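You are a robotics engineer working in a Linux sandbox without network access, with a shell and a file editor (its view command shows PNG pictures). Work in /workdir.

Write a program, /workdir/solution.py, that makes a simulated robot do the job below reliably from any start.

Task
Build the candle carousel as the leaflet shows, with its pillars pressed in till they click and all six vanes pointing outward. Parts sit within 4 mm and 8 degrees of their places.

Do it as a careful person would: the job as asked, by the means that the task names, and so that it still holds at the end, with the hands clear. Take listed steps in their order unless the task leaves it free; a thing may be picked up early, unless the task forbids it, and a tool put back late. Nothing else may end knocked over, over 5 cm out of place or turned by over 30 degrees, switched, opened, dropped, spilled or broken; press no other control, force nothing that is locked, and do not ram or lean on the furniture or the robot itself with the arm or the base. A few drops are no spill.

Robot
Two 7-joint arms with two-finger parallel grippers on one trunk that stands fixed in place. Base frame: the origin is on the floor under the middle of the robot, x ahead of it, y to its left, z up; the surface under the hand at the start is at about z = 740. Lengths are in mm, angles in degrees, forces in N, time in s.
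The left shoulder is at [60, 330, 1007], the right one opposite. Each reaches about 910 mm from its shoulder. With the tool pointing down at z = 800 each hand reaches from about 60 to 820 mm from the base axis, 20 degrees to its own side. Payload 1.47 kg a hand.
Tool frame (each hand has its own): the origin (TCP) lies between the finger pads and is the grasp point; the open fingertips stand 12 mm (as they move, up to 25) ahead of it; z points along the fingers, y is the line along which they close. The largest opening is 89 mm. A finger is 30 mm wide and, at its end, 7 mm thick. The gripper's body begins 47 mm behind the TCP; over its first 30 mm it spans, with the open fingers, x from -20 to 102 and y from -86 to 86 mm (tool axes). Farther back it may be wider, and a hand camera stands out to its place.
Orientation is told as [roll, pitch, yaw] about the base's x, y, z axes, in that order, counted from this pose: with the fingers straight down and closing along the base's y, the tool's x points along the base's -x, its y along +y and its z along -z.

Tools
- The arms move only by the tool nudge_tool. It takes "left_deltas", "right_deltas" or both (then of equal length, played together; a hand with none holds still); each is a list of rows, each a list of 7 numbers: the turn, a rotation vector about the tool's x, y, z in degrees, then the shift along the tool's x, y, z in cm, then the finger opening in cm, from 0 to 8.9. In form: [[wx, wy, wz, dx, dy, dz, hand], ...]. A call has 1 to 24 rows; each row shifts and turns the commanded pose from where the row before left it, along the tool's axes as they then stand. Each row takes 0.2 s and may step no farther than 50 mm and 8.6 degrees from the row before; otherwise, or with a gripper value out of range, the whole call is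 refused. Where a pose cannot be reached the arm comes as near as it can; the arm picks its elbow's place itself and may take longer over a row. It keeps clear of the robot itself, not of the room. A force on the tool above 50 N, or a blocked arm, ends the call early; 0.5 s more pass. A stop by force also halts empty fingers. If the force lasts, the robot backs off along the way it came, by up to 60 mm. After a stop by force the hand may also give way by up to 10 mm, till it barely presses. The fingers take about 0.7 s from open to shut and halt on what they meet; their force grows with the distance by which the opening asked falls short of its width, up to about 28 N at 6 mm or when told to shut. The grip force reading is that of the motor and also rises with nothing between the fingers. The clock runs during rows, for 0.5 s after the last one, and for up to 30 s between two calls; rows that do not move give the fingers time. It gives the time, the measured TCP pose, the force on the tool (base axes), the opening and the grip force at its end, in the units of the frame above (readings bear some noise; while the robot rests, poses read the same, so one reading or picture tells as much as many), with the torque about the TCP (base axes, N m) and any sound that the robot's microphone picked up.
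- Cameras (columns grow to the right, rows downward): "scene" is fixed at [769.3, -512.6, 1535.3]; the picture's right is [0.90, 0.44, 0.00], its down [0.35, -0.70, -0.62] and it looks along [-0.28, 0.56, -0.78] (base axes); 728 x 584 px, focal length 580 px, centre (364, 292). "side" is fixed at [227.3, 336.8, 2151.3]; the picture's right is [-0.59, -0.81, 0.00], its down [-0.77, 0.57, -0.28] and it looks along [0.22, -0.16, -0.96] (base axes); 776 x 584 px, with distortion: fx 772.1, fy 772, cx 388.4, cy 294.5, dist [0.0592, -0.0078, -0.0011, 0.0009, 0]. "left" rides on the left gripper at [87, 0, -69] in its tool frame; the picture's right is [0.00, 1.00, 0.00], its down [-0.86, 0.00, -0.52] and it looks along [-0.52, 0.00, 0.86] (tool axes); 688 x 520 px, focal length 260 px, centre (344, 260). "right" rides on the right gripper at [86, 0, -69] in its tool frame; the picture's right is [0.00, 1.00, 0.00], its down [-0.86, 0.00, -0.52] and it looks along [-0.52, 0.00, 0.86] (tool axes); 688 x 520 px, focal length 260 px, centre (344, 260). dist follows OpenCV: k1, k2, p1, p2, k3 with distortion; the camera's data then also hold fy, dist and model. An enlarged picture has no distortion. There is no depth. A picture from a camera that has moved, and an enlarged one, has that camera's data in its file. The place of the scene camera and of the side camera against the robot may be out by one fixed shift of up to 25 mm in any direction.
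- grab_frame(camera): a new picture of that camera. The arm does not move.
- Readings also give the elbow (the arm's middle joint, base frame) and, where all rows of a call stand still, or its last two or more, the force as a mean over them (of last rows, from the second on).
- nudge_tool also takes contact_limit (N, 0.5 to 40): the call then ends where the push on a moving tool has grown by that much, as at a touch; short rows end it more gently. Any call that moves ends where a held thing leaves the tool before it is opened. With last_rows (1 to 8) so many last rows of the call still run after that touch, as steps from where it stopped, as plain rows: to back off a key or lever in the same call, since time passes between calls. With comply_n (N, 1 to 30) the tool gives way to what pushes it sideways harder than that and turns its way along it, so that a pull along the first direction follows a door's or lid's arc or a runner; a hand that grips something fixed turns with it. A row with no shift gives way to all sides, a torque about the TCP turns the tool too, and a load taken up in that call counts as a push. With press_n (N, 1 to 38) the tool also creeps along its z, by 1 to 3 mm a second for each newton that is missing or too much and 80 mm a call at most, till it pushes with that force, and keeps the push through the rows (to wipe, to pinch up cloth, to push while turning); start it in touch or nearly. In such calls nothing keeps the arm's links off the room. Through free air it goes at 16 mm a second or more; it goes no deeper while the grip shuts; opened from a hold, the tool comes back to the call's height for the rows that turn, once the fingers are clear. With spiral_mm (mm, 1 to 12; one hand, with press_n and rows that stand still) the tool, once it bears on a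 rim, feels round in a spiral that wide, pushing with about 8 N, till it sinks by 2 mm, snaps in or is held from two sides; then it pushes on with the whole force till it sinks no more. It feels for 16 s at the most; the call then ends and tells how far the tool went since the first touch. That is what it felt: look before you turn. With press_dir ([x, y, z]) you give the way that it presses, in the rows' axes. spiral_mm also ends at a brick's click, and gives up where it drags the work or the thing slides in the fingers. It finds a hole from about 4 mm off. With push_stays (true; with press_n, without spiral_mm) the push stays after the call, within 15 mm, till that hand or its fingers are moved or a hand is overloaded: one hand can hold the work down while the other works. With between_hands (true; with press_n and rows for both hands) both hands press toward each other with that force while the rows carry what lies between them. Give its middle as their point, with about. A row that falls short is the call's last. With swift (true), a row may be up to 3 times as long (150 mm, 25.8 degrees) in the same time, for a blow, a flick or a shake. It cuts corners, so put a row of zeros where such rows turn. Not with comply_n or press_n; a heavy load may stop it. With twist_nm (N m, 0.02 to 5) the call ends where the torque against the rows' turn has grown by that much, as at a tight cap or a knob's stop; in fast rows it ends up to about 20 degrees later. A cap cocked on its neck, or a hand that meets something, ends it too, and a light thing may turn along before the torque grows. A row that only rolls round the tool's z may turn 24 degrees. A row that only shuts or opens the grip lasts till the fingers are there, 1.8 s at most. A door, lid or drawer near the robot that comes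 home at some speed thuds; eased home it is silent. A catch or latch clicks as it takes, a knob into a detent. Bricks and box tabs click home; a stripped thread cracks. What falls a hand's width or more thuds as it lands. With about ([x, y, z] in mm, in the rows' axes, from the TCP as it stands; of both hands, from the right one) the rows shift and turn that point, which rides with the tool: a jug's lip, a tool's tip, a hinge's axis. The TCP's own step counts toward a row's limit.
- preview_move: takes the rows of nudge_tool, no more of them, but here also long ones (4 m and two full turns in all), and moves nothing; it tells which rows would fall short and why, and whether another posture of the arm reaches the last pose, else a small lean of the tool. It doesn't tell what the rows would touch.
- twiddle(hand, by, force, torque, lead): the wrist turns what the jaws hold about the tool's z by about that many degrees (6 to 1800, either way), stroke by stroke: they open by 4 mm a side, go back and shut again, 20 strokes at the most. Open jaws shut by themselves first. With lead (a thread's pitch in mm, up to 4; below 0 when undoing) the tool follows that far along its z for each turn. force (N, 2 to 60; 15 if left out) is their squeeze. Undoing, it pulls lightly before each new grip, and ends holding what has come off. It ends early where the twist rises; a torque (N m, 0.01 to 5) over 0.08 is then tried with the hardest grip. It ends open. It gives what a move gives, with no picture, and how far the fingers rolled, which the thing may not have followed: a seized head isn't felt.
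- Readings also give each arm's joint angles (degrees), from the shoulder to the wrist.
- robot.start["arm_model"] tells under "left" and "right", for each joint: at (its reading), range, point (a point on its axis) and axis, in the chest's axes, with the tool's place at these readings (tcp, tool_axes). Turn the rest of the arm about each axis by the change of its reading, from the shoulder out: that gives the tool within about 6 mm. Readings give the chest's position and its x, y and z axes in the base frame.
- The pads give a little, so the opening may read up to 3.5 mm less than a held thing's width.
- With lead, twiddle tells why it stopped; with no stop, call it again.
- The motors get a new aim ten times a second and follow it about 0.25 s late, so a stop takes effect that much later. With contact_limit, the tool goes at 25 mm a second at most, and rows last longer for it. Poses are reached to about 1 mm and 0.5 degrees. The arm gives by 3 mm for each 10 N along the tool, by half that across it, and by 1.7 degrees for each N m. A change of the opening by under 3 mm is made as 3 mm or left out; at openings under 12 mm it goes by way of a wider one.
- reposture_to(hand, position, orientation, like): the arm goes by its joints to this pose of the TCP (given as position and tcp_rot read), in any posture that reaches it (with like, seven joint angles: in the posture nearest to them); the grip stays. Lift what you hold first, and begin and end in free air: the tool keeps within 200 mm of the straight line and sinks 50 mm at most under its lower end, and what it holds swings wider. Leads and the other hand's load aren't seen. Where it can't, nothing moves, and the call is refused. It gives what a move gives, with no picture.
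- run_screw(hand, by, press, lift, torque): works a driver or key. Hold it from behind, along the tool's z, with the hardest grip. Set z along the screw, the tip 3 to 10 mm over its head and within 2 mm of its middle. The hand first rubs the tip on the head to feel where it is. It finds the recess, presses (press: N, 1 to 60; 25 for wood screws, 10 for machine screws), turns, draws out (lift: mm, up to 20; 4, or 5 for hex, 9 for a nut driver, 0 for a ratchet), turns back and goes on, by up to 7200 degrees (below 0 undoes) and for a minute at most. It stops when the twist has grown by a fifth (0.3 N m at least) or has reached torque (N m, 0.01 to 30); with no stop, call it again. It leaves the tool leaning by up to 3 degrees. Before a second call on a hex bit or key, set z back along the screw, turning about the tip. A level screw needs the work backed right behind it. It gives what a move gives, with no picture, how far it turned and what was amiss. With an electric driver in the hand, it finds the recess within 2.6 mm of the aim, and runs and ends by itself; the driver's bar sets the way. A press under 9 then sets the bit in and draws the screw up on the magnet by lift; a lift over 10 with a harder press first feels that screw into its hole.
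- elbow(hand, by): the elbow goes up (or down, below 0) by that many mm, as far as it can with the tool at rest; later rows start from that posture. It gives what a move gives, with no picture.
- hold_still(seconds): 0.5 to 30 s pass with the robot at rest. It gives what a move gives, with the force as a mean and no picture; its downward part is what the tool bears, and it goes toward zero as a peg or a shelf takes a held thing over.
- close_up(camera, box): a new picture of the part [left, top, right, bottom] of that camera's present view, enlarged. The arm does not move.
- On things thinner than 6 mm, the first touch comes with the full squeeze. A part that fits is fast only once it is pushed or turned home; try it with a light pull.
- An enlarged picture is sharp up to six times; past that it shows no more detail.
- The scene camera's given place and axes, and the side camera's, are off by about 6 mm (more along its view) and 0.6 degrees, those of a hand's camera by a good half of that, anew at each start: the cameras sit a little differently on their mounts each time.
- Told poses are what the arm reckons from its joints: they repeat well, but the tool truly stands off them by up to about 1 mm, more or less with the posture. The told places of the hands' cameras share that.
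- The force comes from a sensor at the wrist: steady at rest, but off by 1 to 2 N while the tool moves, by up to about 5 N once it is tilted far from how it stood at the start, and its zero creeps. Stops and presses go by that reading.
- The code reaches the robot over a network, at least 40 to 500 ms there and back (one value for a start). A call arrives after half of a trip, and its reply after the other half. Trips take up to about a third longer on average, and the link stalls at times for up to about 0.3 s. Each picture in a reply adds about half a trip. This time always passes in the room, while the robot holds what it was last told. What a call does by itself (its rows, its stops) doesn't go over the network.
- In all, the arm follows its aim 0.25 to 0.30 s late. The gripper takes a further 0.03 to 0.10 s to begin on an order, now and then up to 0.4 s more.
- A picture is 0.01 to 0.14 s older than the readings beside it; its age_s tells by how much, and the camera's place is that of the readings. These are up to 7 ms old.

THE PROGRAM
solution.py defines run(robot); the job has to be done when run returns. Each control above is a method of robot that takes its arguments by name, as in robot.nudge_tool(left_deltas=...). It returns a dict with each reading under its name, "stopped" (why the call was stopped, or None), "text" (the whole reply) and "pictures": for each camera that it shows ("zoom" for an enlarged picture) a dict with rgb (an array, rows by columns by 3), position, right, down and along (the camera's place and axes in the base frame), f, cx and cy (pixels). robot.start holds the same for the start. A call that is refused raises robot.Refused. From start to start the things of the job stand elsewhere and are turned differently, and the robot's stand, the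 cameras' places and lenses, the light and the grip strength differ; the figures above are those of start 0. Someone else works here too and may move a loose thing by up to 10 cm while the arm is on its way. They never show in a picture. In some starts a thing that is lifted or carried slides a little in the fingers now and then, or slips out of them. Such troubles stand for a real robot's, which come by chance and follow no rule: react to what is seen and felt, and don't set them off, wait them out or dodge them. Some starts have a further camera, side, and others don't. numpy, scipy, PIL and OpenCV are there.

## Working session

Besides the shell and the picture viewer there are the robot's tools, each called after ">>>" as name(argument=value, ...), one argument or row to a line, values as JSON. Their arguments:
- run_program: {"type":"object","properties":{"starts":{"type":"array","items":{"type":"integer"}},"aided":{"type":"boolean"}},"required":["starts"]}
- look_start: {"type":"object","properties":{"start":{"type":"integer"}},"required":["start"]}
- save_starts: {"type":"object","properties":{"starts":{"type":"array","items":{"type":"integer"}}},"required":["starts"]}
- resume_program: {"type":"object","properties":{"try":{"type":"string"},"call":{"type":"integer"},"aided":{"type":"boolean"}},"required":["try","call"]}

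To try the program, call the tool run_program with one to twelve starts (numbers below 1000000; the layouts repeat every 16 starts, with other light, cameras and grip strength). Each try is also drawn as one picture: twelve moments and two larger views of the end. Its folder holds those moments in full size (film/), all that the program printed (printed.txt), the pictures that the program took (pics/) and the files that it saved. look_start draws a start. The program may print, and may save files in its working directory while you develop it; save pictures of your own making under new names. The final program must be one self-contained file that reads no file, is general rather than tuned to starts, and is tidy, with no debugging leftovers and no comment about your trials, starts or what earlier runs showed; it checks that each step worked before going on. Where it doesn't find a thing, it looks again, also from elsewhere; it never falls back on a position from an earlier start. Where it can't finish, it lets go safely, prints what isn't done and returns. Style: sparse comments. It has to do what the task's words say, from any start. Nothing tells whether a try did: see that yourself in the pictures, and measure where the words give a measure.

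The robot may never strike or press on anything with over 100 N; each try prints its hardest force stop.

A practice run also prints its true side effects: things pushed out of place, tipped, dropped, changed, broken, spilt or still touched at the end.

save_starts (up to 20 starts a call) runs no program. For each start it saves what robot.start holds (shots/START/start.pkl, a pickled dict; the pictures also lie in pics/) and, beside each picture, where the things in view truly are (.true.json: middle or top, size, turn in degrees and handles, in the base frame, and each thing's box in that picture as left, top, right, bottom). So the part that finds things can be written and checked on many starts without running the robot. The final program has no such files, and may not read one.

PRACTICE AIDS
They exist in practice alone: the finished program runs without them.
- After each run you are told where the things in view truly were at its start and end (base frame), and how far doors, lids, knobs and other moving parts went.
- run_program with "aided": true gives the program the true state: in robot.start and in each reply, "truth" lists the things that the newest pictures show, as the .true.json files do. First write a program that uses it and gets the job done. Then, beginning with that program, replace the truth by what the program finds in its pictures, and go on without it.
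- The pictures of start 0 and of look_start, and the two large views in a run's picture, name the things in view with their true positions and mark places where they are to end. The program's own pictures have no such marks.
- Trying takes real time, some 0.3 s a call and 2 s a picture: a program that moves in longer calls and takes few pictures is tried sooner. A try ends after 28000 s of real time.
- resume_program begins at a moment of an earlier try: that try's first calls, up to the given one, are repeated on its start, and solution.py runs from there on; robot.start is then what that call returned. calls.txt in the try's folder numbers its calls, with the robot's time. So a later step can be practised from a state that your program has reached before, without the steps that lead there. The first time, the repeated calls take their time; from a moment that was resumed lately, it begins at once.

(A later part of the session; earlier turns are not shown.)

```bash
cd /workdir && cat src/50_arm.py src/60_picture.py
```

```text
# ---------------------------------------------------------------- moving an arm

class Arm:
    def __init__(self, robot, side, world):
        self.robot, self.side, self.world = robot, side, world
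        self.kin = Kinematics(robot.start["arm_model"][side], robot.start["chest position"], robot.start["chest axes"])
        self.lens, self.tint = np.eye(4), None
        self.other, self.held, self.grasp, self.hold, self.clicks = None, None, None, None, 0
        self.read(robot.start)
        self.opening = min(self.width, 88.0)
        self.troubles, self.rng = [], np.random.default_rng(0)

    @property
    def home(self):
        left = [min(self.world.low[0] + 300, 620), self.world.high[1] - 170, 1110, 0, -12, 100]
        return tool_pose(left if self.side == "left" else [360, -600, 1110, 0, -8, -100])

    def read(self, reply):
        self.tool = pose(Rotation.from_euler("xyz", reply[self.side + "_tcp_rot"], degrees=True).as_matrix() @ DOWN,
                         reply[self.side + "_position"])
        self.width, self.joints = reply[self.side + "_grip_width"], np.array(reply[self.side + "_joint angles"])
        self.force = np.array(reply[self.side + "_force"])
        self.clicks += any(word in str(reply.get("heard")) for word in ("snap", "click"))
        if self.held:
            self.held.pose = self.tool @ self.hold
        return reply

    def rows(self, way):
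        steps = inv(way[:-1]) @ way[1:]
        return np.c_[rotvec(steps[:, :3, :3]), steps[:, :3, 3] / 10, np.full(len(steps), self.opening / 10)].tolist()

    def nudge(self, rows, **options):
        for i in range(0, len(rows), 24):
            reply = self.read(self.robot.nudge_tool(**{self.side + "_deltas": rows[i:i + 24]}, **options))
            self.check_grip(reply)
            if reply["stopped"] or any("out of reach" in key for key in reply):
                break
        return reply

    def check_grip(self, reply):
        if self.held and self.opening == 0 and ("left the tool" in (reply["stopped"] or "") or self.width < 0.4 * self.grasp.width):
            lost, self.held.hand, self.held = self.held, None, None
            raise Missing(lost, "the %s slipped out of the fingers" % lost.shape.name)

    def settle(self):
        self.check_grip(self.read(self.robot.hold_still(seconds=0.5)))

    def fingers(self, opening):
        self.opening = float(np.clip(opening, 0, 88))
        return self.nudge(self.rows(np.array([self.tool] * 2)))

    def glide(self, *goals, step=30.0, **options):
        """Straight lines from where the tool is, with a step for each; the reply says whether a touch ended them."""
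        points = np.array([coordinates(tool) for tool in (self.tool, *goals)])
        points[:, 5] = np.unwrap(points[:, 5], period=360)
        return self.nudge(self.rows(through(points, step)), **options)

    def balls(self, tools):
        """The centres of a row of balls from the fingers to the shoulder."""
        _, _, elbow, wrist = self.kin.best(tools)
        return np.stack([backed(tools, d)[:, :3, 3] for d in (5, 110, 215, 275)] + [wrist + (elbow - wrist) * s for s in (0, 0.3, 0.6, 1)]
                        + [elbow + (self.kin.shoulder - elbow) * s for s in (0.33, 0.67, 1)], 1)

    def link_gaps(self, tools, things, other, hands_meet=False):
        """The least gap of wrist and forearm from the things, and of the arm from the other, whose tool is at `other`."""
        mine, theirs = self.balls(tools), self.other.balls(other[None])[0]
        radii = np.array([-200 if hands_meet else 40] + [75] * 10)
        gap = (self.world.distance(mine[:, 2:7], things, 130) - (48, 52, 65, 65, 65)).min(1)
        return np.minimum(gap, (norm(mine[:, :, None] - theirs, axis=-1) - radii - radii[:, None]).min((1, 2)))

    def margins(self, way):
        world, things = self.world, [t for t in self.world.things if t is not self.held]
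        gap = np.minimum(world.gaps(way, self.opening or self.width, things), self.link_gaps(way, things, self.other.tool))
        if self.held:
            gap = np.minimum(gap, world.distance(apply(way @ self.hold, self.held.shape.sparse), things).min(1))
        return gap

    def way_out(self, tool):
        """The best straight shift from a tight place to one with room all round."""
        if self.margins(tool[None])[0] > 18:
            return np.zeros(3)
        slanted = unit(polar(np.repeat((0.25, 0.6, 1.5), 8), np.arange(24) * 45.0, 1))
        shifts = np.r_[[Z, -tool[:3, 2]], slanted][:, None] * np.array([4, 9, 15, 22, 30, 39, 49, 60, 72, 85, 100, 116, 134])[:, None]
        tools = shifted(tool, shifts.reshape(-1, 3))
        gaps = np.where(np.isfinite(self.kin.best(tools)[0]), self.margins(tools), -20).reshape(shifts.shape[:2])
        cost = np.cumsum(0.3 + 20 * np.exp(-gaps / 2), 1) + np.maximum(21 - gaps, 0) * 1.5 + 1 - unit(shifts)[..., 2]
        return shifts.reshape(-1, 3)[cost.argmin()]

    def plain_vias(self, a, b):
        for lift, s, t, upright_turn in grid((-1, 0, 30, 65, 105, 150, 200), (0, 0.3), (0, 0.3), (0, 1)):
            via = np.array([a + (b - a) * s, b + (a - b) * t])
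            if lift >= 0:
                via[:, 2] = max(a[2], b[2]) + lift
            if upright_turn:
                via[:, 3:] = (*a[3:5] * 0.3, a[5]), (*b[3:5] * 0.3, b[5])
            if lift >= 0 or s == t == 0:
                yield via, 0.5 * lift - s - t + upright_turn * (2 + norm(a[3:5]) + norm(b[3:5]))

    def random_vias(self, a, b):
        """Ways round things, with the tool leaning away from the shoulder to reach farther."""
        for _ in range(250):
            via = a + (b - a) * (self.rng.random((2, 1)) * 0.5 + [[0], [0.5]])
            detour = self.rng.normal(size=(2, 6)) * (70, 70, 35, 8, 8, 25) * self.rng.random() + self.rng.uniform(0, 170) * np.eye(6)[2]
            detour[:, 3:5] += np.cross(unit(via[:, :3] - self.kin.shoulder), Z)[:, :2] * self.rng.uniform(0, 25)
            yield via + detour, 0.2 * np.abs(detour).sum()

    def ways(self, goal, vias):
        """The ways that the arm can follow, as lists of coordinates, the short, low and easy ones first."""
        start, options, costs = coordinates(self.tool), [], []
        a, into = start + np.r_[self.way_out(self.tool), 0, 0, 0], np.r_[self.way_out(goal), 0, 0, 0]
        for extra in (0, 360, -360):
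            b = coordinates(goal) + into
            b[5] = a[5] + wrapped(b[5] - a[5]) + extra
            for via, cost in vias(a, b) if abs(b[5] - a[5]) < 380 else ():
                options.append([start, a, *via, b, b - into])
                costs.append(abs(b[5] - a[5]) + cost)
        n = 30 + int(apart(self.tool, goal)[0] / 25)
        q, stray = self.kin.track(np.array([resampled(through(points, 14), n) for points in options]), self.joints)
        points = self.kin.forward(q[:, -1])[1]
        room, bend = np.minimum(q - self.kin.low, self.kin.high - q).min(-1), q[..., 3]
        stretch = np.minimum(np.minimum(bend[:, 0], bend[:, -1]), 58) - bend.min(1)
        costs += 4 * np.maximum(0, self.kin.swivel(points[:, 3], points[:, 5]) - 25) + 6 * np.maximum(0, 20 - room[:, -1])
        costs += 3 * np.maximum(0, np.abs(q[:, -1, 4]) - 80) + 12 * np.maximum(stretch, 0)
        return [options[i] for i in np.argsort(costs) if stray[i] < 20 and room[i].min() > min(3, room[i, 0] - 1)]

    def free(self, points, margin):
        """Whether the way keeps the margin, which it may give up near its two ends."""
        way = through(points, 15.0)
        if self.margins(way[1::4] if len(way) > 8 else way).min() < min(margin, self.margins(way[[0, -1]]).min()) - 1.5:
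            return False
        gap = self.margins(way)
        gone = np.r_[0, np.cumsum(np.add(*apart(way[:-1], way[1:])))]
        return np.all(gap >= np.minimum(margin, np.minimum(gap[0] + 0.1 * gone, gap[-1] + 0.1 * (gone[-1] - gone)) - 1.5))

    def route(self, goal):
        fast = 36.0 if self.held else 46.0
        for vias in (self.plain_vias, self.random_vias):
            options, refused = self.ways(goal, vias)[:160], []
            for margin in (20, 10):
                for i, points in enumerate(options):
                    if len(refused) < 4 and i not in refused and self.free(points[1:-1], margin):
                        way = through(points, (12, fast, fast, fast, 10))
                        if not any("fall short" in key for key in self.robot.preview_move(**{self.side + "_deltas": self.rows(thinned(way, 25))})):
                            return way
                        refused.append(i)
        return None

    def raise_elbow(self):
        points = self.kin.forward(self.joints)[1]
        strain, _, elbow, _ = self.kin.best(self.tool[None])
        if np.isfinite(strain[0]) and self.kin.swivel(points[3], points[5]) > 14 and elbow[0, 2] > points[3, 2] + 3:
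            self.check_grip(self.read(self.robot.elbow(hand=self.side, by=float(elbow[0, 2] - points[3, 2] + 3))))

    def follow(self, way):
        """Plays the way, with a pause to raise the elbow wherever it would swing out to the wall."""
        rows = self.rows(way)
        while rows:
            elbows = self.kin.forward(self.kin.track(way[None, -len(rows):], self.joints)[0][0])[1][:, 3]
            close = self.world.from_wall(elbows) < 140
            n = max(2, close.argmax()) if close.any() else 24
            reply, rows = self.nudge(rows[:n]), rows[n:]
            if reply["stopped"]:
                raise Setback("the %s hand was stopped: %s" % (self.side, reply["stopped"]))
            if any("out of reach" in key for key in reply):
                return
            if close.any():
                self.raise_elbow()

    def unwind(self, yaw):
        """Goes by the joints to the natural posture, high over this hand's side of the table."""
        place, here = np.array([max(self.world.low[0] + 70, 430), 170 * np.sign(self.home[1, 3]), 1060]), coordinates(self.tool)
        for lean, extra in grid((0, 1), (0, 60, -60)):
            way = self.route(tool_pose(np.r_[place, here[3:5] * lean, here[5] + extra]))
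            if way is not None:
                self.follow(way)
                break
        for extra in (0, 45, -45, 90, -90, 180) if self.tool[2, 3] > 1000 else ():
            goal = tool_pose(np.r_[place, 0, 0, yaw + extra])
            if self.kin.best(goal[None])[0][0] < 1.5:
                try:
                    return self.check_grip(self.read(self.robot.reposture_to(
                        hand=self.side, position=place.tolist(), like=self.kin.natural(goal).tolist(),
                        orientation=Rotation.from_matrix(goal[:3, :3] @ DOWN).as_euler("xyz", degrees=True).tolist())))
                except self.robot.Refused:
                    continue

    def travel(self, goal):
        unwound = False
        for _ in range(4):
            self.raise_elbow()
            twisted = abs(self.joints[4]) > 110 and self.joints[5] < 0 and not self.held and not unwound
            way = None if twisted else self.route(goal)
            if way is not None:
                self.follow(way)
                if max(apart(self.tool, goal)) < 4:
                    return
                debug("short", self.side, self.joints.round(), coordinates(self.tool).round(), coordinates(goal).round())
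            elif not unwound:
                debug("unwind", self.side, self.joints.round(), coordinates(self.tool).round(), coordinates(goal).round())
                self.unwind(coordinates(goal)[5])
                unwound = True
            else:
                break
        self.troubles.append(goal)
        raise Setback("no free way for the %s hand" % self.side)

    def park(self):
        if max(apart(self.tool, self.home)) > 12:
            self.travel(self.home)


# ---------------------------------------------------------------- pictures

class Picture:
    def __init__(self, shot, arm):
        self.arm, self.tool = arm, arm.tool
        self.rgb, self.f, self.centre = np.asarray(shot["rgb"]), shot["f"], np.array([shot["cx"], shot["cy"]]) - 0.5
        self.told = pose(spin(rotvec(np.array([shot["right"], shot["down"], shot["along"]]).T)), shot["position"])
        self.size = np.array(self.rgb.shape[1::-1])
        self.gripper = [Piece(apply(hand.tool, grid(*box) * (1, side, 1))) for hand in (arm, arm.other) if apart(hand.tool, arm.tool)[0] < 250
                        for box in gripper_boxes(hand.width + 0.5)[:9] for side in (1, -1)]

    @property
    def fingers(self):
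        return self.cover(piece.vertices for piece in self.gripper)

    @property
    def camera(self):
        return self.told @ self.arm.lens

    def project(self, points, camera=None):
        camera = self.camera if camera is None else camera
        local = (points - camera[:3, 3]) @ camera[:3, :3]
        return local[..., :2] * (self.f / np.maximum(local[..., 2:], 1.0)) + self.centre

    def ground(self, height):
        """For each pixel, where its ray meets the level plane."""
        rays = np.insert((grid(*map(np.arange, self.size)) - self.centre) / self.f, 2, 1, axis=1) @ self.camera[:3, :3].T
        points = self.camera[:2, 3] + rays[:, :2] * (height - self.camera[2, 3]) / np.minimum(rays[:, 2:], -1e-6)
        return np.swapaxes(points.reshape(*self.size, 2), 0, 1)

    @lru_cache(20)
    def blurred(self, level):
        return cv2.GaussianBlur(self.rgb.astype(np.float32), (0, 0), 0.8 * 2 ** level)

    def tones(self, level=0):
        """The logarithms of red over green, of blue over green and of green."""
        r, g, b = np.moveaxis(np.log(self.blurred(level) + 4), 2, 0)
        return np.stack([r - g, b - g, g], 2)

    @lru_cache(10)
    def colour_maps(self):
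        """How much each pixel looks like each of the colours, judged against the table's."""
        r, b, light = np.moveaxis(self.tones() - np.float32(self.arm.tint), 2, 0)
        hue, lit = np.degrees(np.arctan2(-b, r)), ramp(light, -1.3, -1.0)
        wood = ramp(r, 0.07, 0.13) * ramp(r, 0.6, 0.5) * ramp(hue, 6, 12) * lit
        red = ramp(r, 0.42, 0.6) * ramp(hue, 14, 8)
        green = ramp(-r - b, 0.08, 0.17) * ramp(r, 0, -0.05)
        brown = ramp(r, 0.22, 0.28) * ramp(r, 0.58, 0.48) * ramp(hue, 20, 14) * ramp(light, 0.02, -0.13)
        white = ramp(r, 0.06, 0.11) * ramp(r, 0.5, 0.36) * ramp(hue, 20, 12) * lit
        paper = ramp(r + b, 0.05, 0.1) * (1 - wood) * ramp(light, -0.15, 0.05)
        table = ramp(np.hypot(r, b), 0.085, 0.05) * lit
        return np.float16([red, green, brown, wood, wood, white, paper, table, np.ones_like(r)])

    def likeness(self, colours, uv):
        uv = np.rint(uv).clip(0, self.size - 1).astype(int)
        return np.float32(self.colour_maps()[colours, uv[..., 1], uv[..., 0]])

    def cover(self, bodies):
        """The pixels that convex bodies, given by their corners, would cover."""
        mask = np.zeros(self.rgb.shape[:2], np.uint8)
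        for points in bodies:
            ahead = (points - self.camera[:3, 3]) @ self.camera[:3, 2] > 5
            if ahead.sum() > 2:
                paint(mask, self.project(points[ahead]), 1)
        return mask

    def sees(self, points, things):
        """Which points lie in the picture with neither the gripper nor one of the things before them."""
        eye, uv = self.camera[:3, 3], self.project(points)
        seen = np.all((uv > 3) & (uv < self.size - 4), 1) & ((points - eye) @ self.camera[:3, 2] > 20)
        points = points + 0.4 * unit(eye - points)
        for piece in self.gripper:
            seen[seen] = ~piece.hides(eye, points[seen])
        for thing in things:
            near = seen & (norm(np.cross(unit(points - eye), thing.middle - eye), axis=1) < thing.shape.radius)
            if near.any():
                back = inv(thing.pose)
                local_eye, local = apply(back, eye), apply(back, points[near])
                seen[near] = ~np.any([piece.hides(local_eye, local) for piece in thing.shape.pieces], 0)
        return seen


def ramp(value, zero, one):
    return np.clip((value - zero) / (one - zero), 0, 1)


def sample(image, uv):
    return cv2.remap(image, np.float32(uv[..., 0]), np.float32(uv[..., 1]), cv2.INTER_LINEAR, borderMode=cv2.BORDER_REPLICATE)


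def table_tones(picture):
    """The tones of the table: the greenest large patch in front of the robot."""
    points = grid(np.arange(430, 850, 6), np.arange(-450, 450, 6), [TABLE_Z])
    tones = sample(picture.tones(1), picture.project(points[picture.sees(points, [])])[None])[0]
    tones = tones[tones[:, 2] > np.median(tones[:, 2]) - 0.6]
    found = np.median(tones[tones[:, 0] <= np.percentile(tones[:, 0], 25)], 0)
    for _ in range(3):
        found = np.median(tones[norm(tones[:, :2] - found[:2], axis=1) < 0.045], 0)
    return found


class Camera:
    """Takes pictures with one hand's camera and finds places to look from."""
    AIM = np.array([-0.34, 0, 0.94])
    ATTITUDES = tool_pose([[0, 0, 0, *polar(lean, a)[:2], yaw] for lean in (0, 15, 30, 45)
                           for a in range(0, 360, 45 if lean else 360) for yaw in range(0, 360, 20)])[:, :3, :3]

    def __init__(self, arm):
        self.arm, self.wide = arm, None

    def whole(self):
        self.arm.settle()
        self.wide = Picture(self.arm.robot.grab_frame(camera=self.arm.side)["pictures"][self.arm.side], self.arm)
        self.mount = inv(self.arm.tool) @ self.wide.told
        if self.arm.tint is None:
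            self.arm.tint = table_tones(self.wide)
        return self.wide

    def snap(self, points, border=10.0):
        """An enlarged picture that takes in the points and a border round them."""
        arm, size = self.arm, self.wide.size
        arm.settle()
        around = (np.reshape(points, (-1, 1, 3)) + border * np.r_[np.eye(3), -np.eye(3)]).reshape(-1, 3)
        seen = self.wide.project(around, arm.tool @ self.mount @ arm.lens).clip(0, size)
        half = size / 2 * np.clip((np.ptp(seen, axis=0) / size).max(), 1 / 6, 1)
        centre = np.clip((seen.min(0) + seen.max(0)) / 2, half, size - half)
        box = np.r_[centre - half, centre + half].round().astype(int).tolist()
        return Picture(arm.robot.close_up(camera=arm.side, box=box)["pictures"]["zoom"], arm)

    def go_to_view(self, point, distance, before=(), varied=False, slants=(0, 28)):
        """Moves to where the point is in view, from another side than in the pictures before."""
        arm, r = self.arm, self.ATTITUDES
        sight = r @ self.AIM
        tools, slant = pose(r, point - distance * sight - r @ self.mount[:3, 3]), between(sight, -Z)
        cost = arm.kin.best(tools)[0] + ((slant - slant.clip(*slants)) / 10) ** 2 + apart(tools, arm.tool)[1] / 60
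        for picture in before:
            cost += 8 * np.exp(-(between(sight, point - picture.told[:3, 3]) / 24) ** 2)
            if varied:
                cost += 6 * np.exp(-(apart(tools, picture.tool)[1] / 65) ** 2) + 5 * np.exp(-(between(r[:, :, 2], picture.tool[:3, 2]) / 28) ** 2)
        shares = np.linspace(0.1, 0.85, 16)
        line = point - sight[:, None] * (distance * (1 - shares))[:, None]
        gap = np.minimum(arm.world.distance(line, arm.world.standing()), box_distance(gripper_boxes(arm.other.width), apply(inv(arm.other.tool), line)))
        cost += 6 * ramp((gap / shares).min(1), 20, 0)
        order = np.argsort(cost)[:min(120, np.isfinite(cost).sum())]
        for tool in tools[order][arm.margins(tools[order]) > 20][:3] if len(order) else ():
            try:
                return arm.travel(tool)
            except Missing:
                raise
            except Setback:
                continue
        raise Setback("no place to look from")
```

```bash
cd /workdir && cat src/70_fit.py src/75_search.py
```

```text
# ---------------------------------------------------------------- fitting shapes to the edges in pictures

def outline(thing, picture, others, most=260):
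    """The visible edge points of a thing: their rows in its shape, and which of them lie on its silhouette."""
    shape = thing.shape
    view = unit(apply(inv(thing.pose), picture.camera[:3, 3]) - shape.edges[:, 0])
    one, two = np.sum(shape.edges[:, 2] * view, 1), np.sum(shape.edges[:, 3] * view, 1)
    rim = one * two < 0
    rows = np.flatnonzero((rim | shape.crease & (np.minimum(one, two) > 0.12)) & (np.abs(np.sum(shape.edges[:, 1] * view, 1)) < 0.95))
    rows = np.r_[thinned(rows[~shape.mouth[rows]], most), rows[shape.mouth[rows]]]
    rows = rows[picture.sees(apply(thing.pose, shape.edges[rows, 0] + np.outer(shape.mouth[rows], Z)), [thing] + others)]
    return rows, rim[rows]


class Matches:
    """For each outline point, the likeliest edge across it within about `reach` mm."""
    STEPS = np.arange(-12, 13)

    def __init__(self, thing, picture, rows, rim, reach):
        edges, r, eye = thing.shape.edges[rows], thing.pose[:3, :3], picture.camera[:3, 3]
        self.picture, self.rim, self.mouth, self.local = picture, rim, thing.shape.mouth[rows], edges[:, 0]
        self.points, tangent = apply(thing.pose, edges[:, 0]), edges[:, 1] @ r.T
        self.normals = unit(np.cross(tangent, self.points - eye))
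        outward = np.where(self.mouth[:, None], np.cross(edges[:, 1], Z), edges[:, 2] + edges[:, 3]) @ r.T
        self.normals *= np.sign(np.sum(self.normals * outward, 1) + 1e-9)[:, None]
        uv = picture.project(self.points)
        along = unit(picture.project(self.points + 0.1 * tangent) - uv)
        self.across = along[:, ::-1] * (1, -1)
        scale = np.sum((picture.project(self.points + 0.1 * self.normals) - uv) * self.across, 1) * 10
        self.across *= np.sign(scale)[:, None]
        self.pixel = 1 / np.abs(scale)
        width = np.maximum(reach / self.pixel, 1.3)
        step = np.maximum(width / 5, 0.6)
        line = uv[:, None] + self.across[:, None] * (self.STEPS * step[:, None])[..., None]
        level = int(np.clip(np.log2(np.median(step)) + 0.5, 0, 3))
        values = np.mean([sample(picture.blurred(level), line + along[:, None] * s * 2 ** level) for s in (-1.2, 0, 1.2)], 0)
        slope = norm(values[:, 2:] - values[:, :-2], axis=2) / (values[:, 1:-1].mean(2) + 25) / (2 * step[:, None]) * 2 ** level
        middle = slope[:, 1:-1]
        worth = np.where((middle >= slope[:, :-2]) & (middle > slope[:, 2:]), middle ** 2 / (middle ** 2 + 0.045 ** 2), 0)
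        inward = line[:, 2:-2] - self.across[:, None] * 2.5 * 1.5 ** level
        worth *= np.where(rim[:, None], 0.25 + 0.75 * picture.likeness(thing.shape.edge_colours[rows][:, None], inward), 0.6)
        grey = values.max(2)
        worth *= np.where(self.mouth[:, None], 1.7 * np.clip(2.5 - 2.5 * grey[:, :-4] / (grey[:, 4:] + 1), 0, 1), 1)
        i, k = np.arange(len(rows)), (worth * np.exp(-0.5 * (self.STEPS[2:-2] * (step / width)[:, None]) ** 2)).argmax(1)
        low, top, high = slope[i, k], slope[i, k + 1], slope[i, k + 2]
        shift = (self.STEPS[k + 2] + np.clip(0.5 * (low - high) / np.minimum(low - 2 * top + high, -1e-9), -1, 1)) * step
        self.uv, self.error, self.worth = uv + self.across * shift[:, None], shift * self.pixel, worth[i, k]
        self.weight = self.worth / (1 + (shift / (0.6 * width)) ** 2) ** 2 * np.where(self.mouth, 2, 1)


def fit(things, pictures, world, shift, tilt, reach=2.0, frame=None, guess=0):
    """Moves the things as one to suit the pictures and returns the share of their outline that was found.

    `shift` and `tilt` are the expected errors along and about the axes of `frame`; `guess` is the start, in units of these.
    """
    frame = pose(p=things[0].middle) if frame is None else frame
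    spread = np.r_[np.broadcast_to(shift, 3), np.radians(np.broadcast_to(tilt, 3))]
    starts, x = [inv(frame) @ thing.pose for thing in things], guess * spread

    def move():
        for thing, start in zip(things, starts):
            thing.pose = frame @ pose(spin(np.degrees(x[3:])), x[:3]) @ start

    move()
    for i in range(int(np.log(reach / 0.35) / 0.33) + 4):
        near = max(reach * 0.72 ** i, 0.35)
        if i % 2 == 0:
            seen = [(t, p, *outline(t, p, [o for o in world.things if o is not t])) for t in things for p in pictures]
        found = [Matches(*entry, near) for entry in seen if len(entry[2]) > 5]
        # The seventh unknown lets all outlines seem a little too wide or too narrow.
        normal, pull = np.diag(np.r_[spread, 0.25] ** -2), np.r_[-x / spread ** 2, 0]
        for m in found:
            rates = np.c_[m.normals @ frame[:3, :3], np.cross(m.points - apply(frame, x[:3]), m.normals) @ frame[:3, :3], m.rim]
            weight = m.weight * 30 / max(len(rates), 80) / (0.15 ** 2 + (0.5 * m.pixel) ** 2 + (0.15 * near) ** 2)
            normal += (rates.T * weight) @ rates
            pull += (rates.T * weight) @ m.error
        x += np.linalg.solve(normal, pull)[:6]
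        move()
    hits = [(np.minimum(m.worth / 0.5, 1) * np.exp(-0.5 * (m.error / np.hypot(0.45, 0.9 * m.pixel)) ** 2))[m.rim | m.mouth] for m in found]
    return sum(h.sum() for h in hits) / max(sum(map(len, hits)), 25)


def refit(things, pictures, world, shift, tilt, frame=None, good=0.7, tries=8):
    """Like fit, but while the outline is not found well it starts anew, allowing for errors three times as wide."""
    frame = pose(p=things[0].middle) if frame is None else frame
    starts, rng = [thing.pose for thing in things], np.random.default_rng(2)
    best = fit(things, pictures, world, shift, tilt, 2.0, frame), [thing.pose for thing in things]
    wide = np.r_[np.broadcast_to(shift, 3), np.broadcast_to(tilt, 3)] * 3
    for i in range(tries):
        if best[0] < good:
            for thing, start in zip(things, starts):
                thing.pose = start
            quality = fit(things, pictures, world, wide[:3], wide[3:], 4.0, frame, rng.normal(size=6) * 0.8 * (i > 0)) - 0.1
            if quality > best[0]:
                best = quality, [thing.pose for thing in things]
    for thing, at in zip(things, best[1]):
        thing.pose = at
    return best[0]


def register(picture, anchors, world):
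    """Corrects the place from which a picture was taken by things whose poses are known."""
    poses = [thing.pose for thing in anchors]
    if fit(anchors, [picture], world, 0.8, 0.3, 3.0, picture.camera) > 0.4:
        picture.told = poses[0] @ inv(anchors[0].pose) @ picture.told
    for thing, at in zip(anchors, poses):
        thing.pose = at


def align_holes(thing, pictures, world, shift=0.0):
    """Turns a thing about its own axis, and shifts it in its plane, till its holes lie on black spots."""
    shape, steps = thing.shape, np.arange(-shift, shift + 0.1, 1.5)
    holes = np.array([at for at in shape.holes if all(norm((at - t.seat[:3, 3])[:2]) > 2 for t in world.things if t.parent is thing)])
    if not len(holes):
        return
    half = 180 / shape.order if len(holes) == len(shape.holes) else 180
    moves = grid(steps, steps, [0], np.arange(-half, half, 1.0))
    poses, dark = thing.pose @ upright(moves[:, :3], moves[:, 3]), 0
    for picture in pictures:
        grey, blur = np.log(picture.blurred(0).max(2) + 4), 1.2 * picture.f / norm(thing.middle - picture.camera[:3, 3])
        before = hulls(t for t in world.things if t.middle[2] > thing.middle[2] + 10 and t.parent is not thing)
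        face = np.median(sample(grey, picture.project(apply(poses[::7], holes))))
        spots = ramp(face - grey, 0.35, 0.9) * (1 - (picture.cover(before) | picture.fingers))
        dark = dark + sample(cv2.GaussianBlur(np.float32(spots), (0, 0), blur), picture.project(apply(poses, holes)).reshape(len(steps) ** 2, -1, 2)).reshape(len(poses), -1).sum(1)
    if dark.max() > 0.4:
        thing.pose = poses[np.argmax(dark * (1 - 0.2 * np.abs(moves[:, 3]) / 180))]


def align_rotor(rotor, pictures, world):
    """Turns a rotor till its holes and its load cover just those parts of its face that lack its colour."""
    disc, family, angles = rotor.shape.pieces[0], world.family(rotor), np.arange(-180, 180, 2.0)
    marks = [apply(rotor.pose, at + polar(4.3, np.arange(0, 360, 45.0))) for at in rotor.shape.holes] + hulls(family[1:])
    before = [t for t in world.things if t not in family and t.middle[2] > apply(rotor.pose, disc.high)[2] and t.shape is not TURNTABLE]
    turns, scores = rotor.pose @ upright(np.zeros(3), angles) @ inv(rotor.pose), np.zeros(len(angles))
    for picture in pictures:
        face = picture.cover([apply(rotor.pose, disc.vertices[disc.vertices[:, 2] > 6])]) > picture.cover(hulls(before) + hulls([rotor])[1:]) | picture.fingers
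        signs = 1 - 2 * np.float32(picture.colour_maps()[disc.colour][face])
        scores += [signs @ picture.cover([apply(t, points) for points in marks])[face] for t in turns]
    rotor.pose = turns[np.argmax(scores - 0.25 * np.ptp(scores) * np.minimum(np.abs(angles) / 60, 1))] @ rotor.pose


def calibrate(base, pictures, world):
    """Finds how the hand cameras truly sit, and with them the base's place, from views of the base."""
    arms = list({picture.arm: None for picture in pictures})
    for reach in (3.0, 1.0):
        found = []
        for picture in pictures:
            copy, others = Thing(BASE, base.pose), World()
            align_holes(copy, [picture], others, 18 * (reach > 1))
            if fit([copy], [picture], others, (reach, reach, 6), (0.7, 0.7, 2), reach) > 0.45:
                if found:
                    copy.pose = copy.pose @ upright(np.zeros(3), -90 * np.round(angle_about(Z, first, copy.pose[:3, 0]) / 90))
                else:
                    first = copy.pose[:3, 0]
                found.append(Matches(copy, picture, *outline(copy, picture, []), 0.4))

        def lens(x, arm):
            own = x[4 + 6 * arms.index(arm):][:6]
            return pose(spin(own[3:]), own[:3])

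        def errors(x):
            rows = [(x[2:3] - TABLE_Z - BASE_TOP) / 2, x[4:] / np.tile([4, 4, 4, 0.4, 0.4, 0.4], len(arms))]
            for m in found:
                uv = m.picture.project(apply(upright(x[:3], x[3]), m.local), m.picture.told @ lens(x, m.picture.arm))
                rows.append(np.sum((uv - m.uv) * m.across, 1) * m.pixel * np.sqrt(m.weight) * (np.abs(m.local[:, 2] + 1) < 1.5) * 2)
            return np.concatenate(rows)

        if any(sum(m.picture.arm is arm for m in found) < 3 for arm in arms):
            raise Setback("too few good views of the base")
        x = least_squares(errors, np.r_[base.pose[:3, 3], heading(first), np.zeros(6 * len(arms))], loss="soft_l1").x
        base.pose = upright(x[:3], x[3])
        for arm in arms:
            arm.lens = lens(x, arm)
    return x, errors(x)[13:].std() / 2


# ---------------------------------------------------------------- searching pictures for things

class Plan:
    """The pictures' colours as seen from above, laid on a level plane."""
    STEP = 4

    def __init__(self, pictures, height):
        self.points = grid(np.arange(100, 1400, self.STEP), np.arange(-900, 950, self.STEP), [height]).reshape(1300 // self.STEP, -1, 3)
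        total, weight = 0, 1e-9
        for picture in pictures:
            uv, depth = picture.project(self.points), (self.points - picture.camera[:3, 3]) @ picture.camera[:3, 2]
            clear = np.float32(1 - picture.fingers)
            share = np.all((uv > 0) & (uv < picture.size - 1), 2) * (depth > 50) * sample(clear, uv) * picture.f / norm(self.points - picture.camera[:3, 3], axis=2)
            total, weight = total + share * picture.likeness(np.array([TABLE, WOOD, PAPER])[:, None, None], uv), weight + share
        self.table, self.wood, self.paper = np.float32(total / weight)

    def bounds(self):
        _, labels, boxes, _ = cv2.connectedComponentsWithStats(cv2.morphologyEx(np.uint8(self.table > 0.4), cv2.MORPH_OPEN, np.ones((7, 7))))
        green = self.points[(labels > 0) & (boxes[labels, 4] > 1200)][:, :2]
        if not len(green):
            raise Setback("the table was not seen")
        return np.percentile(green, 0.2, axis=0), np.percentile(green, 99.8, axis=0)

    def place(self, shape, world):
        """The base, a board or the leaflet, where its outline best parts its colour from the table's."""
        cells = grid(*[np.arange(-64, 65) * self.STEP] * 2, [shape.middle[2] - 8]).reshape(129, 129, 3)
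        free = np.all((self.points[..., :2] > world.low + 80) & (self.points[..., :2] < world.high - 100), 2)
        for thing in world.all(BASE, BOARD) if shape is not LEAFLET else ():
            free &= norm((self.points - thing.middle)[..., :2], axis=2) > 215
        best = Thing(shape, None)
        for yaw in [0] if shape is BASE else np.arange(-45.0, 45, 3):
            local = cells @ turn(Z, yaw)
            out, edge = shape.pieces[0].outside(local), True
            if shape is LEAFLET:
                out, edge = np.maximum(-local[..., 0], np.abs(local[..., 1]) - 215), local[..., 0] < 25
            inside, rim, ring = (np.float32(mask / mask.sum()) for mask in (edge & (out < 0), edge & (out < 0) & (out > -7), edge & (out > 3) & (out < 20)))
            score = cv2.filter2D(self.paper if shape is LEAFLET else self.wood, -1, inside * (shape is not BOARD) + 0.3 * rim - 0.5 * ring)
            score = free * (score + cv2.filter2D(self.table, -1, ring - 0.5 * rim - 2 * inside))
            if score.max() > best.quality:
                at = self.points.reshape(-1, 3)[score.argmax()]
                best.pose, best.quality = upright((*at[:2], world.table + BASE_TOP * (shape is BASE)), yaw), score.max()
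        return best


class Search:
    """Weighs poses of a shape by how much unexplained colour of the right kind they cover."""

    def __init__(self, shape, pictures, world):
        self.shape, self.pictures, self.world = shape, pictures, world
        self.relief, self.rng = world.relief(), np.random.default_rng(1)
        self.evidence = [self.weigh(picture) for picture in pictures]
        for thing in world.things:
            if thing.shape not in (BASE, BOARD, LEAFLET):
                self.explain(thing)

    def weigh(self, picture):
        maps, world = 2 * np.float32(picture.colour_maps()) - 1, self.world
        maps[WOOD] *= 0.3
        if PALE in self.shape.colours:
            light = picture.tones() @ np.float32([0, -2, 1])
            for slab in world.all(BASE, BOARD):
                area = cv2.dilate(picture.cover(hulls([slab])[:1]), np.ones((3, 3))) > 0
                plain = area & (maps[WOOD] > 0)
                size = 2 * int(80 * picture.f / norm(slab.middle - picture.camera[:3, 3])) + 1
                for _ in range(3):
                    mean = cv2.blur(light * plain, (size, size)) / (cv2.blur(np.float32(plain), (size, size)) + 1e-6)
                    plain &= light < mean + 0.09
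                paler = np.where(light > mean - 0.15, 2 * ramp(light - mean, 0.06, 0.2) - 1, -0.3)
                maps[PALE][area] = np.minimum(maps[PALE], paler)[area]
        ground = picture.ground(world.table)
        maps[BROWN:] *= np.all((ground > world.low + 4) & (ground < world.high - 4), 2)
        maps = np.maximum(maps, maps[np.unique(self.shape.colours)].max(0) - 1)
        maps *= 1 - picture.fingers
        maps[:, [0, -1]] = maps[:, :, [0, -1]] = 0
        return maps

    def explain(self, thing):
        for picture, maps in zip(self.pictures, self.evidence):
            covered = cv2.dilate(picture.cover(hulls([thing])), np.ones((5, 5))) > 0
            maps[:, covered] = -0.15

    def read(self, i, colours, points):
        uv = np.rint(self.pictures[i].project(points)).clip(0, self.pictures[i].size - 1).astype(int)
        return self.evidence[i][colours, uv[..., 1], uv[..., 0]]

    def score(self, poses, count):
        """The area in square mm that speaks for each pose, less what speaks against it."""
        if len(poses) * count > 400000:
            return np.concatenate([self.score(half, count) for half in np.array_split(poses, 2)])
        skin, colours = self.shape.skin[:count], self.shape.colours[:count]
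        points, total = apply(poses, skin[:, 0]), 0
        shown = points[..., 2] > self.relief(points) - 1
        for i, picture in enumerate(self.pictures):
            facing = unit(apply(inv(poses), picture.camera[:3, 3]) - self.shape.middle) @ skin[:, 1].T
            total = total + np.sum(np.maximum(facing, 0) * shown * self.read(i, colours, points), 1)
        return total * self.shape.area / len(skin) / len(self.pictures)

    def guesses(self, centre, radius):
        shape, world, step = self.shape, self.world, max(3.5, self.shape.radius / 12)
        cells = grid(*(np.arange(max(c - radius, a - 10), min(c + radius, b + 10), step) for c, a, b in zip(centre, world.low, world.high)), [0])
        floor, poses = self.relief(cells), [np.zeros((0, 4, 4))]
        for rest in shape.rests:
            keys = cells + np.outer(floor + apply(rest, shape.key)[2], Z)
            around = keys + polar(np.ptp(shape.pieces[0].vertices[:, 1]) * 0.3 * (shape is not VANE), CUP_ANGLES)[:, None]
            votes = np.mean([self.read(i, shape.pieces[0].colour, around).clip(0, 1).mean(0) ** 0.3 for i in range(len(self.pictures))], 0) * 2 - 1
            best = np.argsort(-votes)[:min(2500, np.sum(votes > -0.3))]
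            period = 360 if abs(rest[2, 2]) < 0.99 or shape.order == 1 else 360 / shape.order if shape is PLATE else 1
            for yaw in np.arange(-period / 2, period / 2, 12.0):
                r = turn(Z, yaw) @ rest[:3, :3]
                poses.append(pose(r, keys[best] - r @ shape.key))
        poses = np.concatenate(poses)
        for count, keep in ((24, 12000), (100, 2500)):
            poses = poses[np.argsort(-self.score(poses, count))[:keep]] if len(poses) > keep else poses
        return poses

    def polish(self, at, shift, tilt, rounds=6, frame=np.eye(3)):
        """Climbs to the best pose nearby by random steps along and about the axes of the frame."""
        best = at[None]
        for size in 0.72 ** np.arange(rounds):
            tries = best[self.rng.integers(len(best), size=120)]
            steps = self.rng.normal(size=(2, 120, 3)) * size
            centres = apply(tries, self.shape.middle)
            tries = np.concatenate([best, pose(spin(steps[0] * tilt @ frame.T), centres + steps[1] * shift @ frame.T) @ pose(p=-centres) @ tries])
            best = tries[np.argsort(-self.score(tries, 260))[:5]]
        return best[0]

    def probes(self, poses):
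        shape = self.shape
        marks = shape.radius * 0.7 * np.array([Z, -Z, X] if shape.order == 1 else [Z, -Z])
        return apply(poses, shape.middle + marks)

    def refine(self, at):
        """The thing as it would rest there, unless a pose free of the surface suits the pictures clearly better."""
        shape, step, both = self.shape, max(3.0, self.shape.radius / 15), []
        for free, bonus in ((np.array([0.06, 0.06, 1]), 0.07), (np.ones(3), 0)):
            thing, shift = Thing(shape, at), step * np.array([1, 1, max(free[0], 0.15)])
            thing.pose = self.polish(at, shift * (1, 1, free[0]), 9 * free * min(1, 50 / shape.radius))
            if shape is not PLATE:
                align_holes(thing, self.pictures, self.world, 3.0)
            thing.quality = fit([thing], self.pictures, self.world, shift, 7 * free, step) + bonus
            both.append(thing)
            if thing.quality > 0.9:
                break
        return max(both, key=lambda t: t.quality)

    def find(self, count, centre=(600, 0), radius=1000, least=0.5):
        poses, found, misses = self.guesses(centre, radius), [], 0
        while len(found) < count and len(poses) and misses < 4:
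            scores = self.score(poses, 200)
            poses = poses[np.argsort(-scores)]
            if scores.max() < 0.025 * self.shape.area:
                break
            middles, probes = apply(poses, self.shape.middle), self.probes(poses)
            near = norm(middles - middles[0], axis=1) < max(14, 0.45 * self.shape.radius)
            left, tried = near & (np.sort(scores)[::-1] > 0.45 * scores.max()), []
            while left.any() and len(tried) < (7 if self.shape.order == 1 else 4) and not any(t.quality > 0.88 and t.pose[2, 2] > -0.5 for t in tried):
                tried.append(self.refine(poses[left.argmax()]))
                left &= norm(probes - probes[left.argmax()], axis=2).max(1) > 0.35 * self.shape.radius
            best = max(tried, key=lambda t: t.quality + 0.3 * self.score(t.pose[None], 400)[0] / scores.max() + 0.15 * (t.pose[2, 2] > 0))
            if best.quality > least and self.score(best.pose[None], 400)[0] > 0.5 * scores.max():
                found.append(best)
                self.world.things.append(best)
                self.explain(best)
            else:
                misses += 1
            poses = poses[~near]
        return found
```

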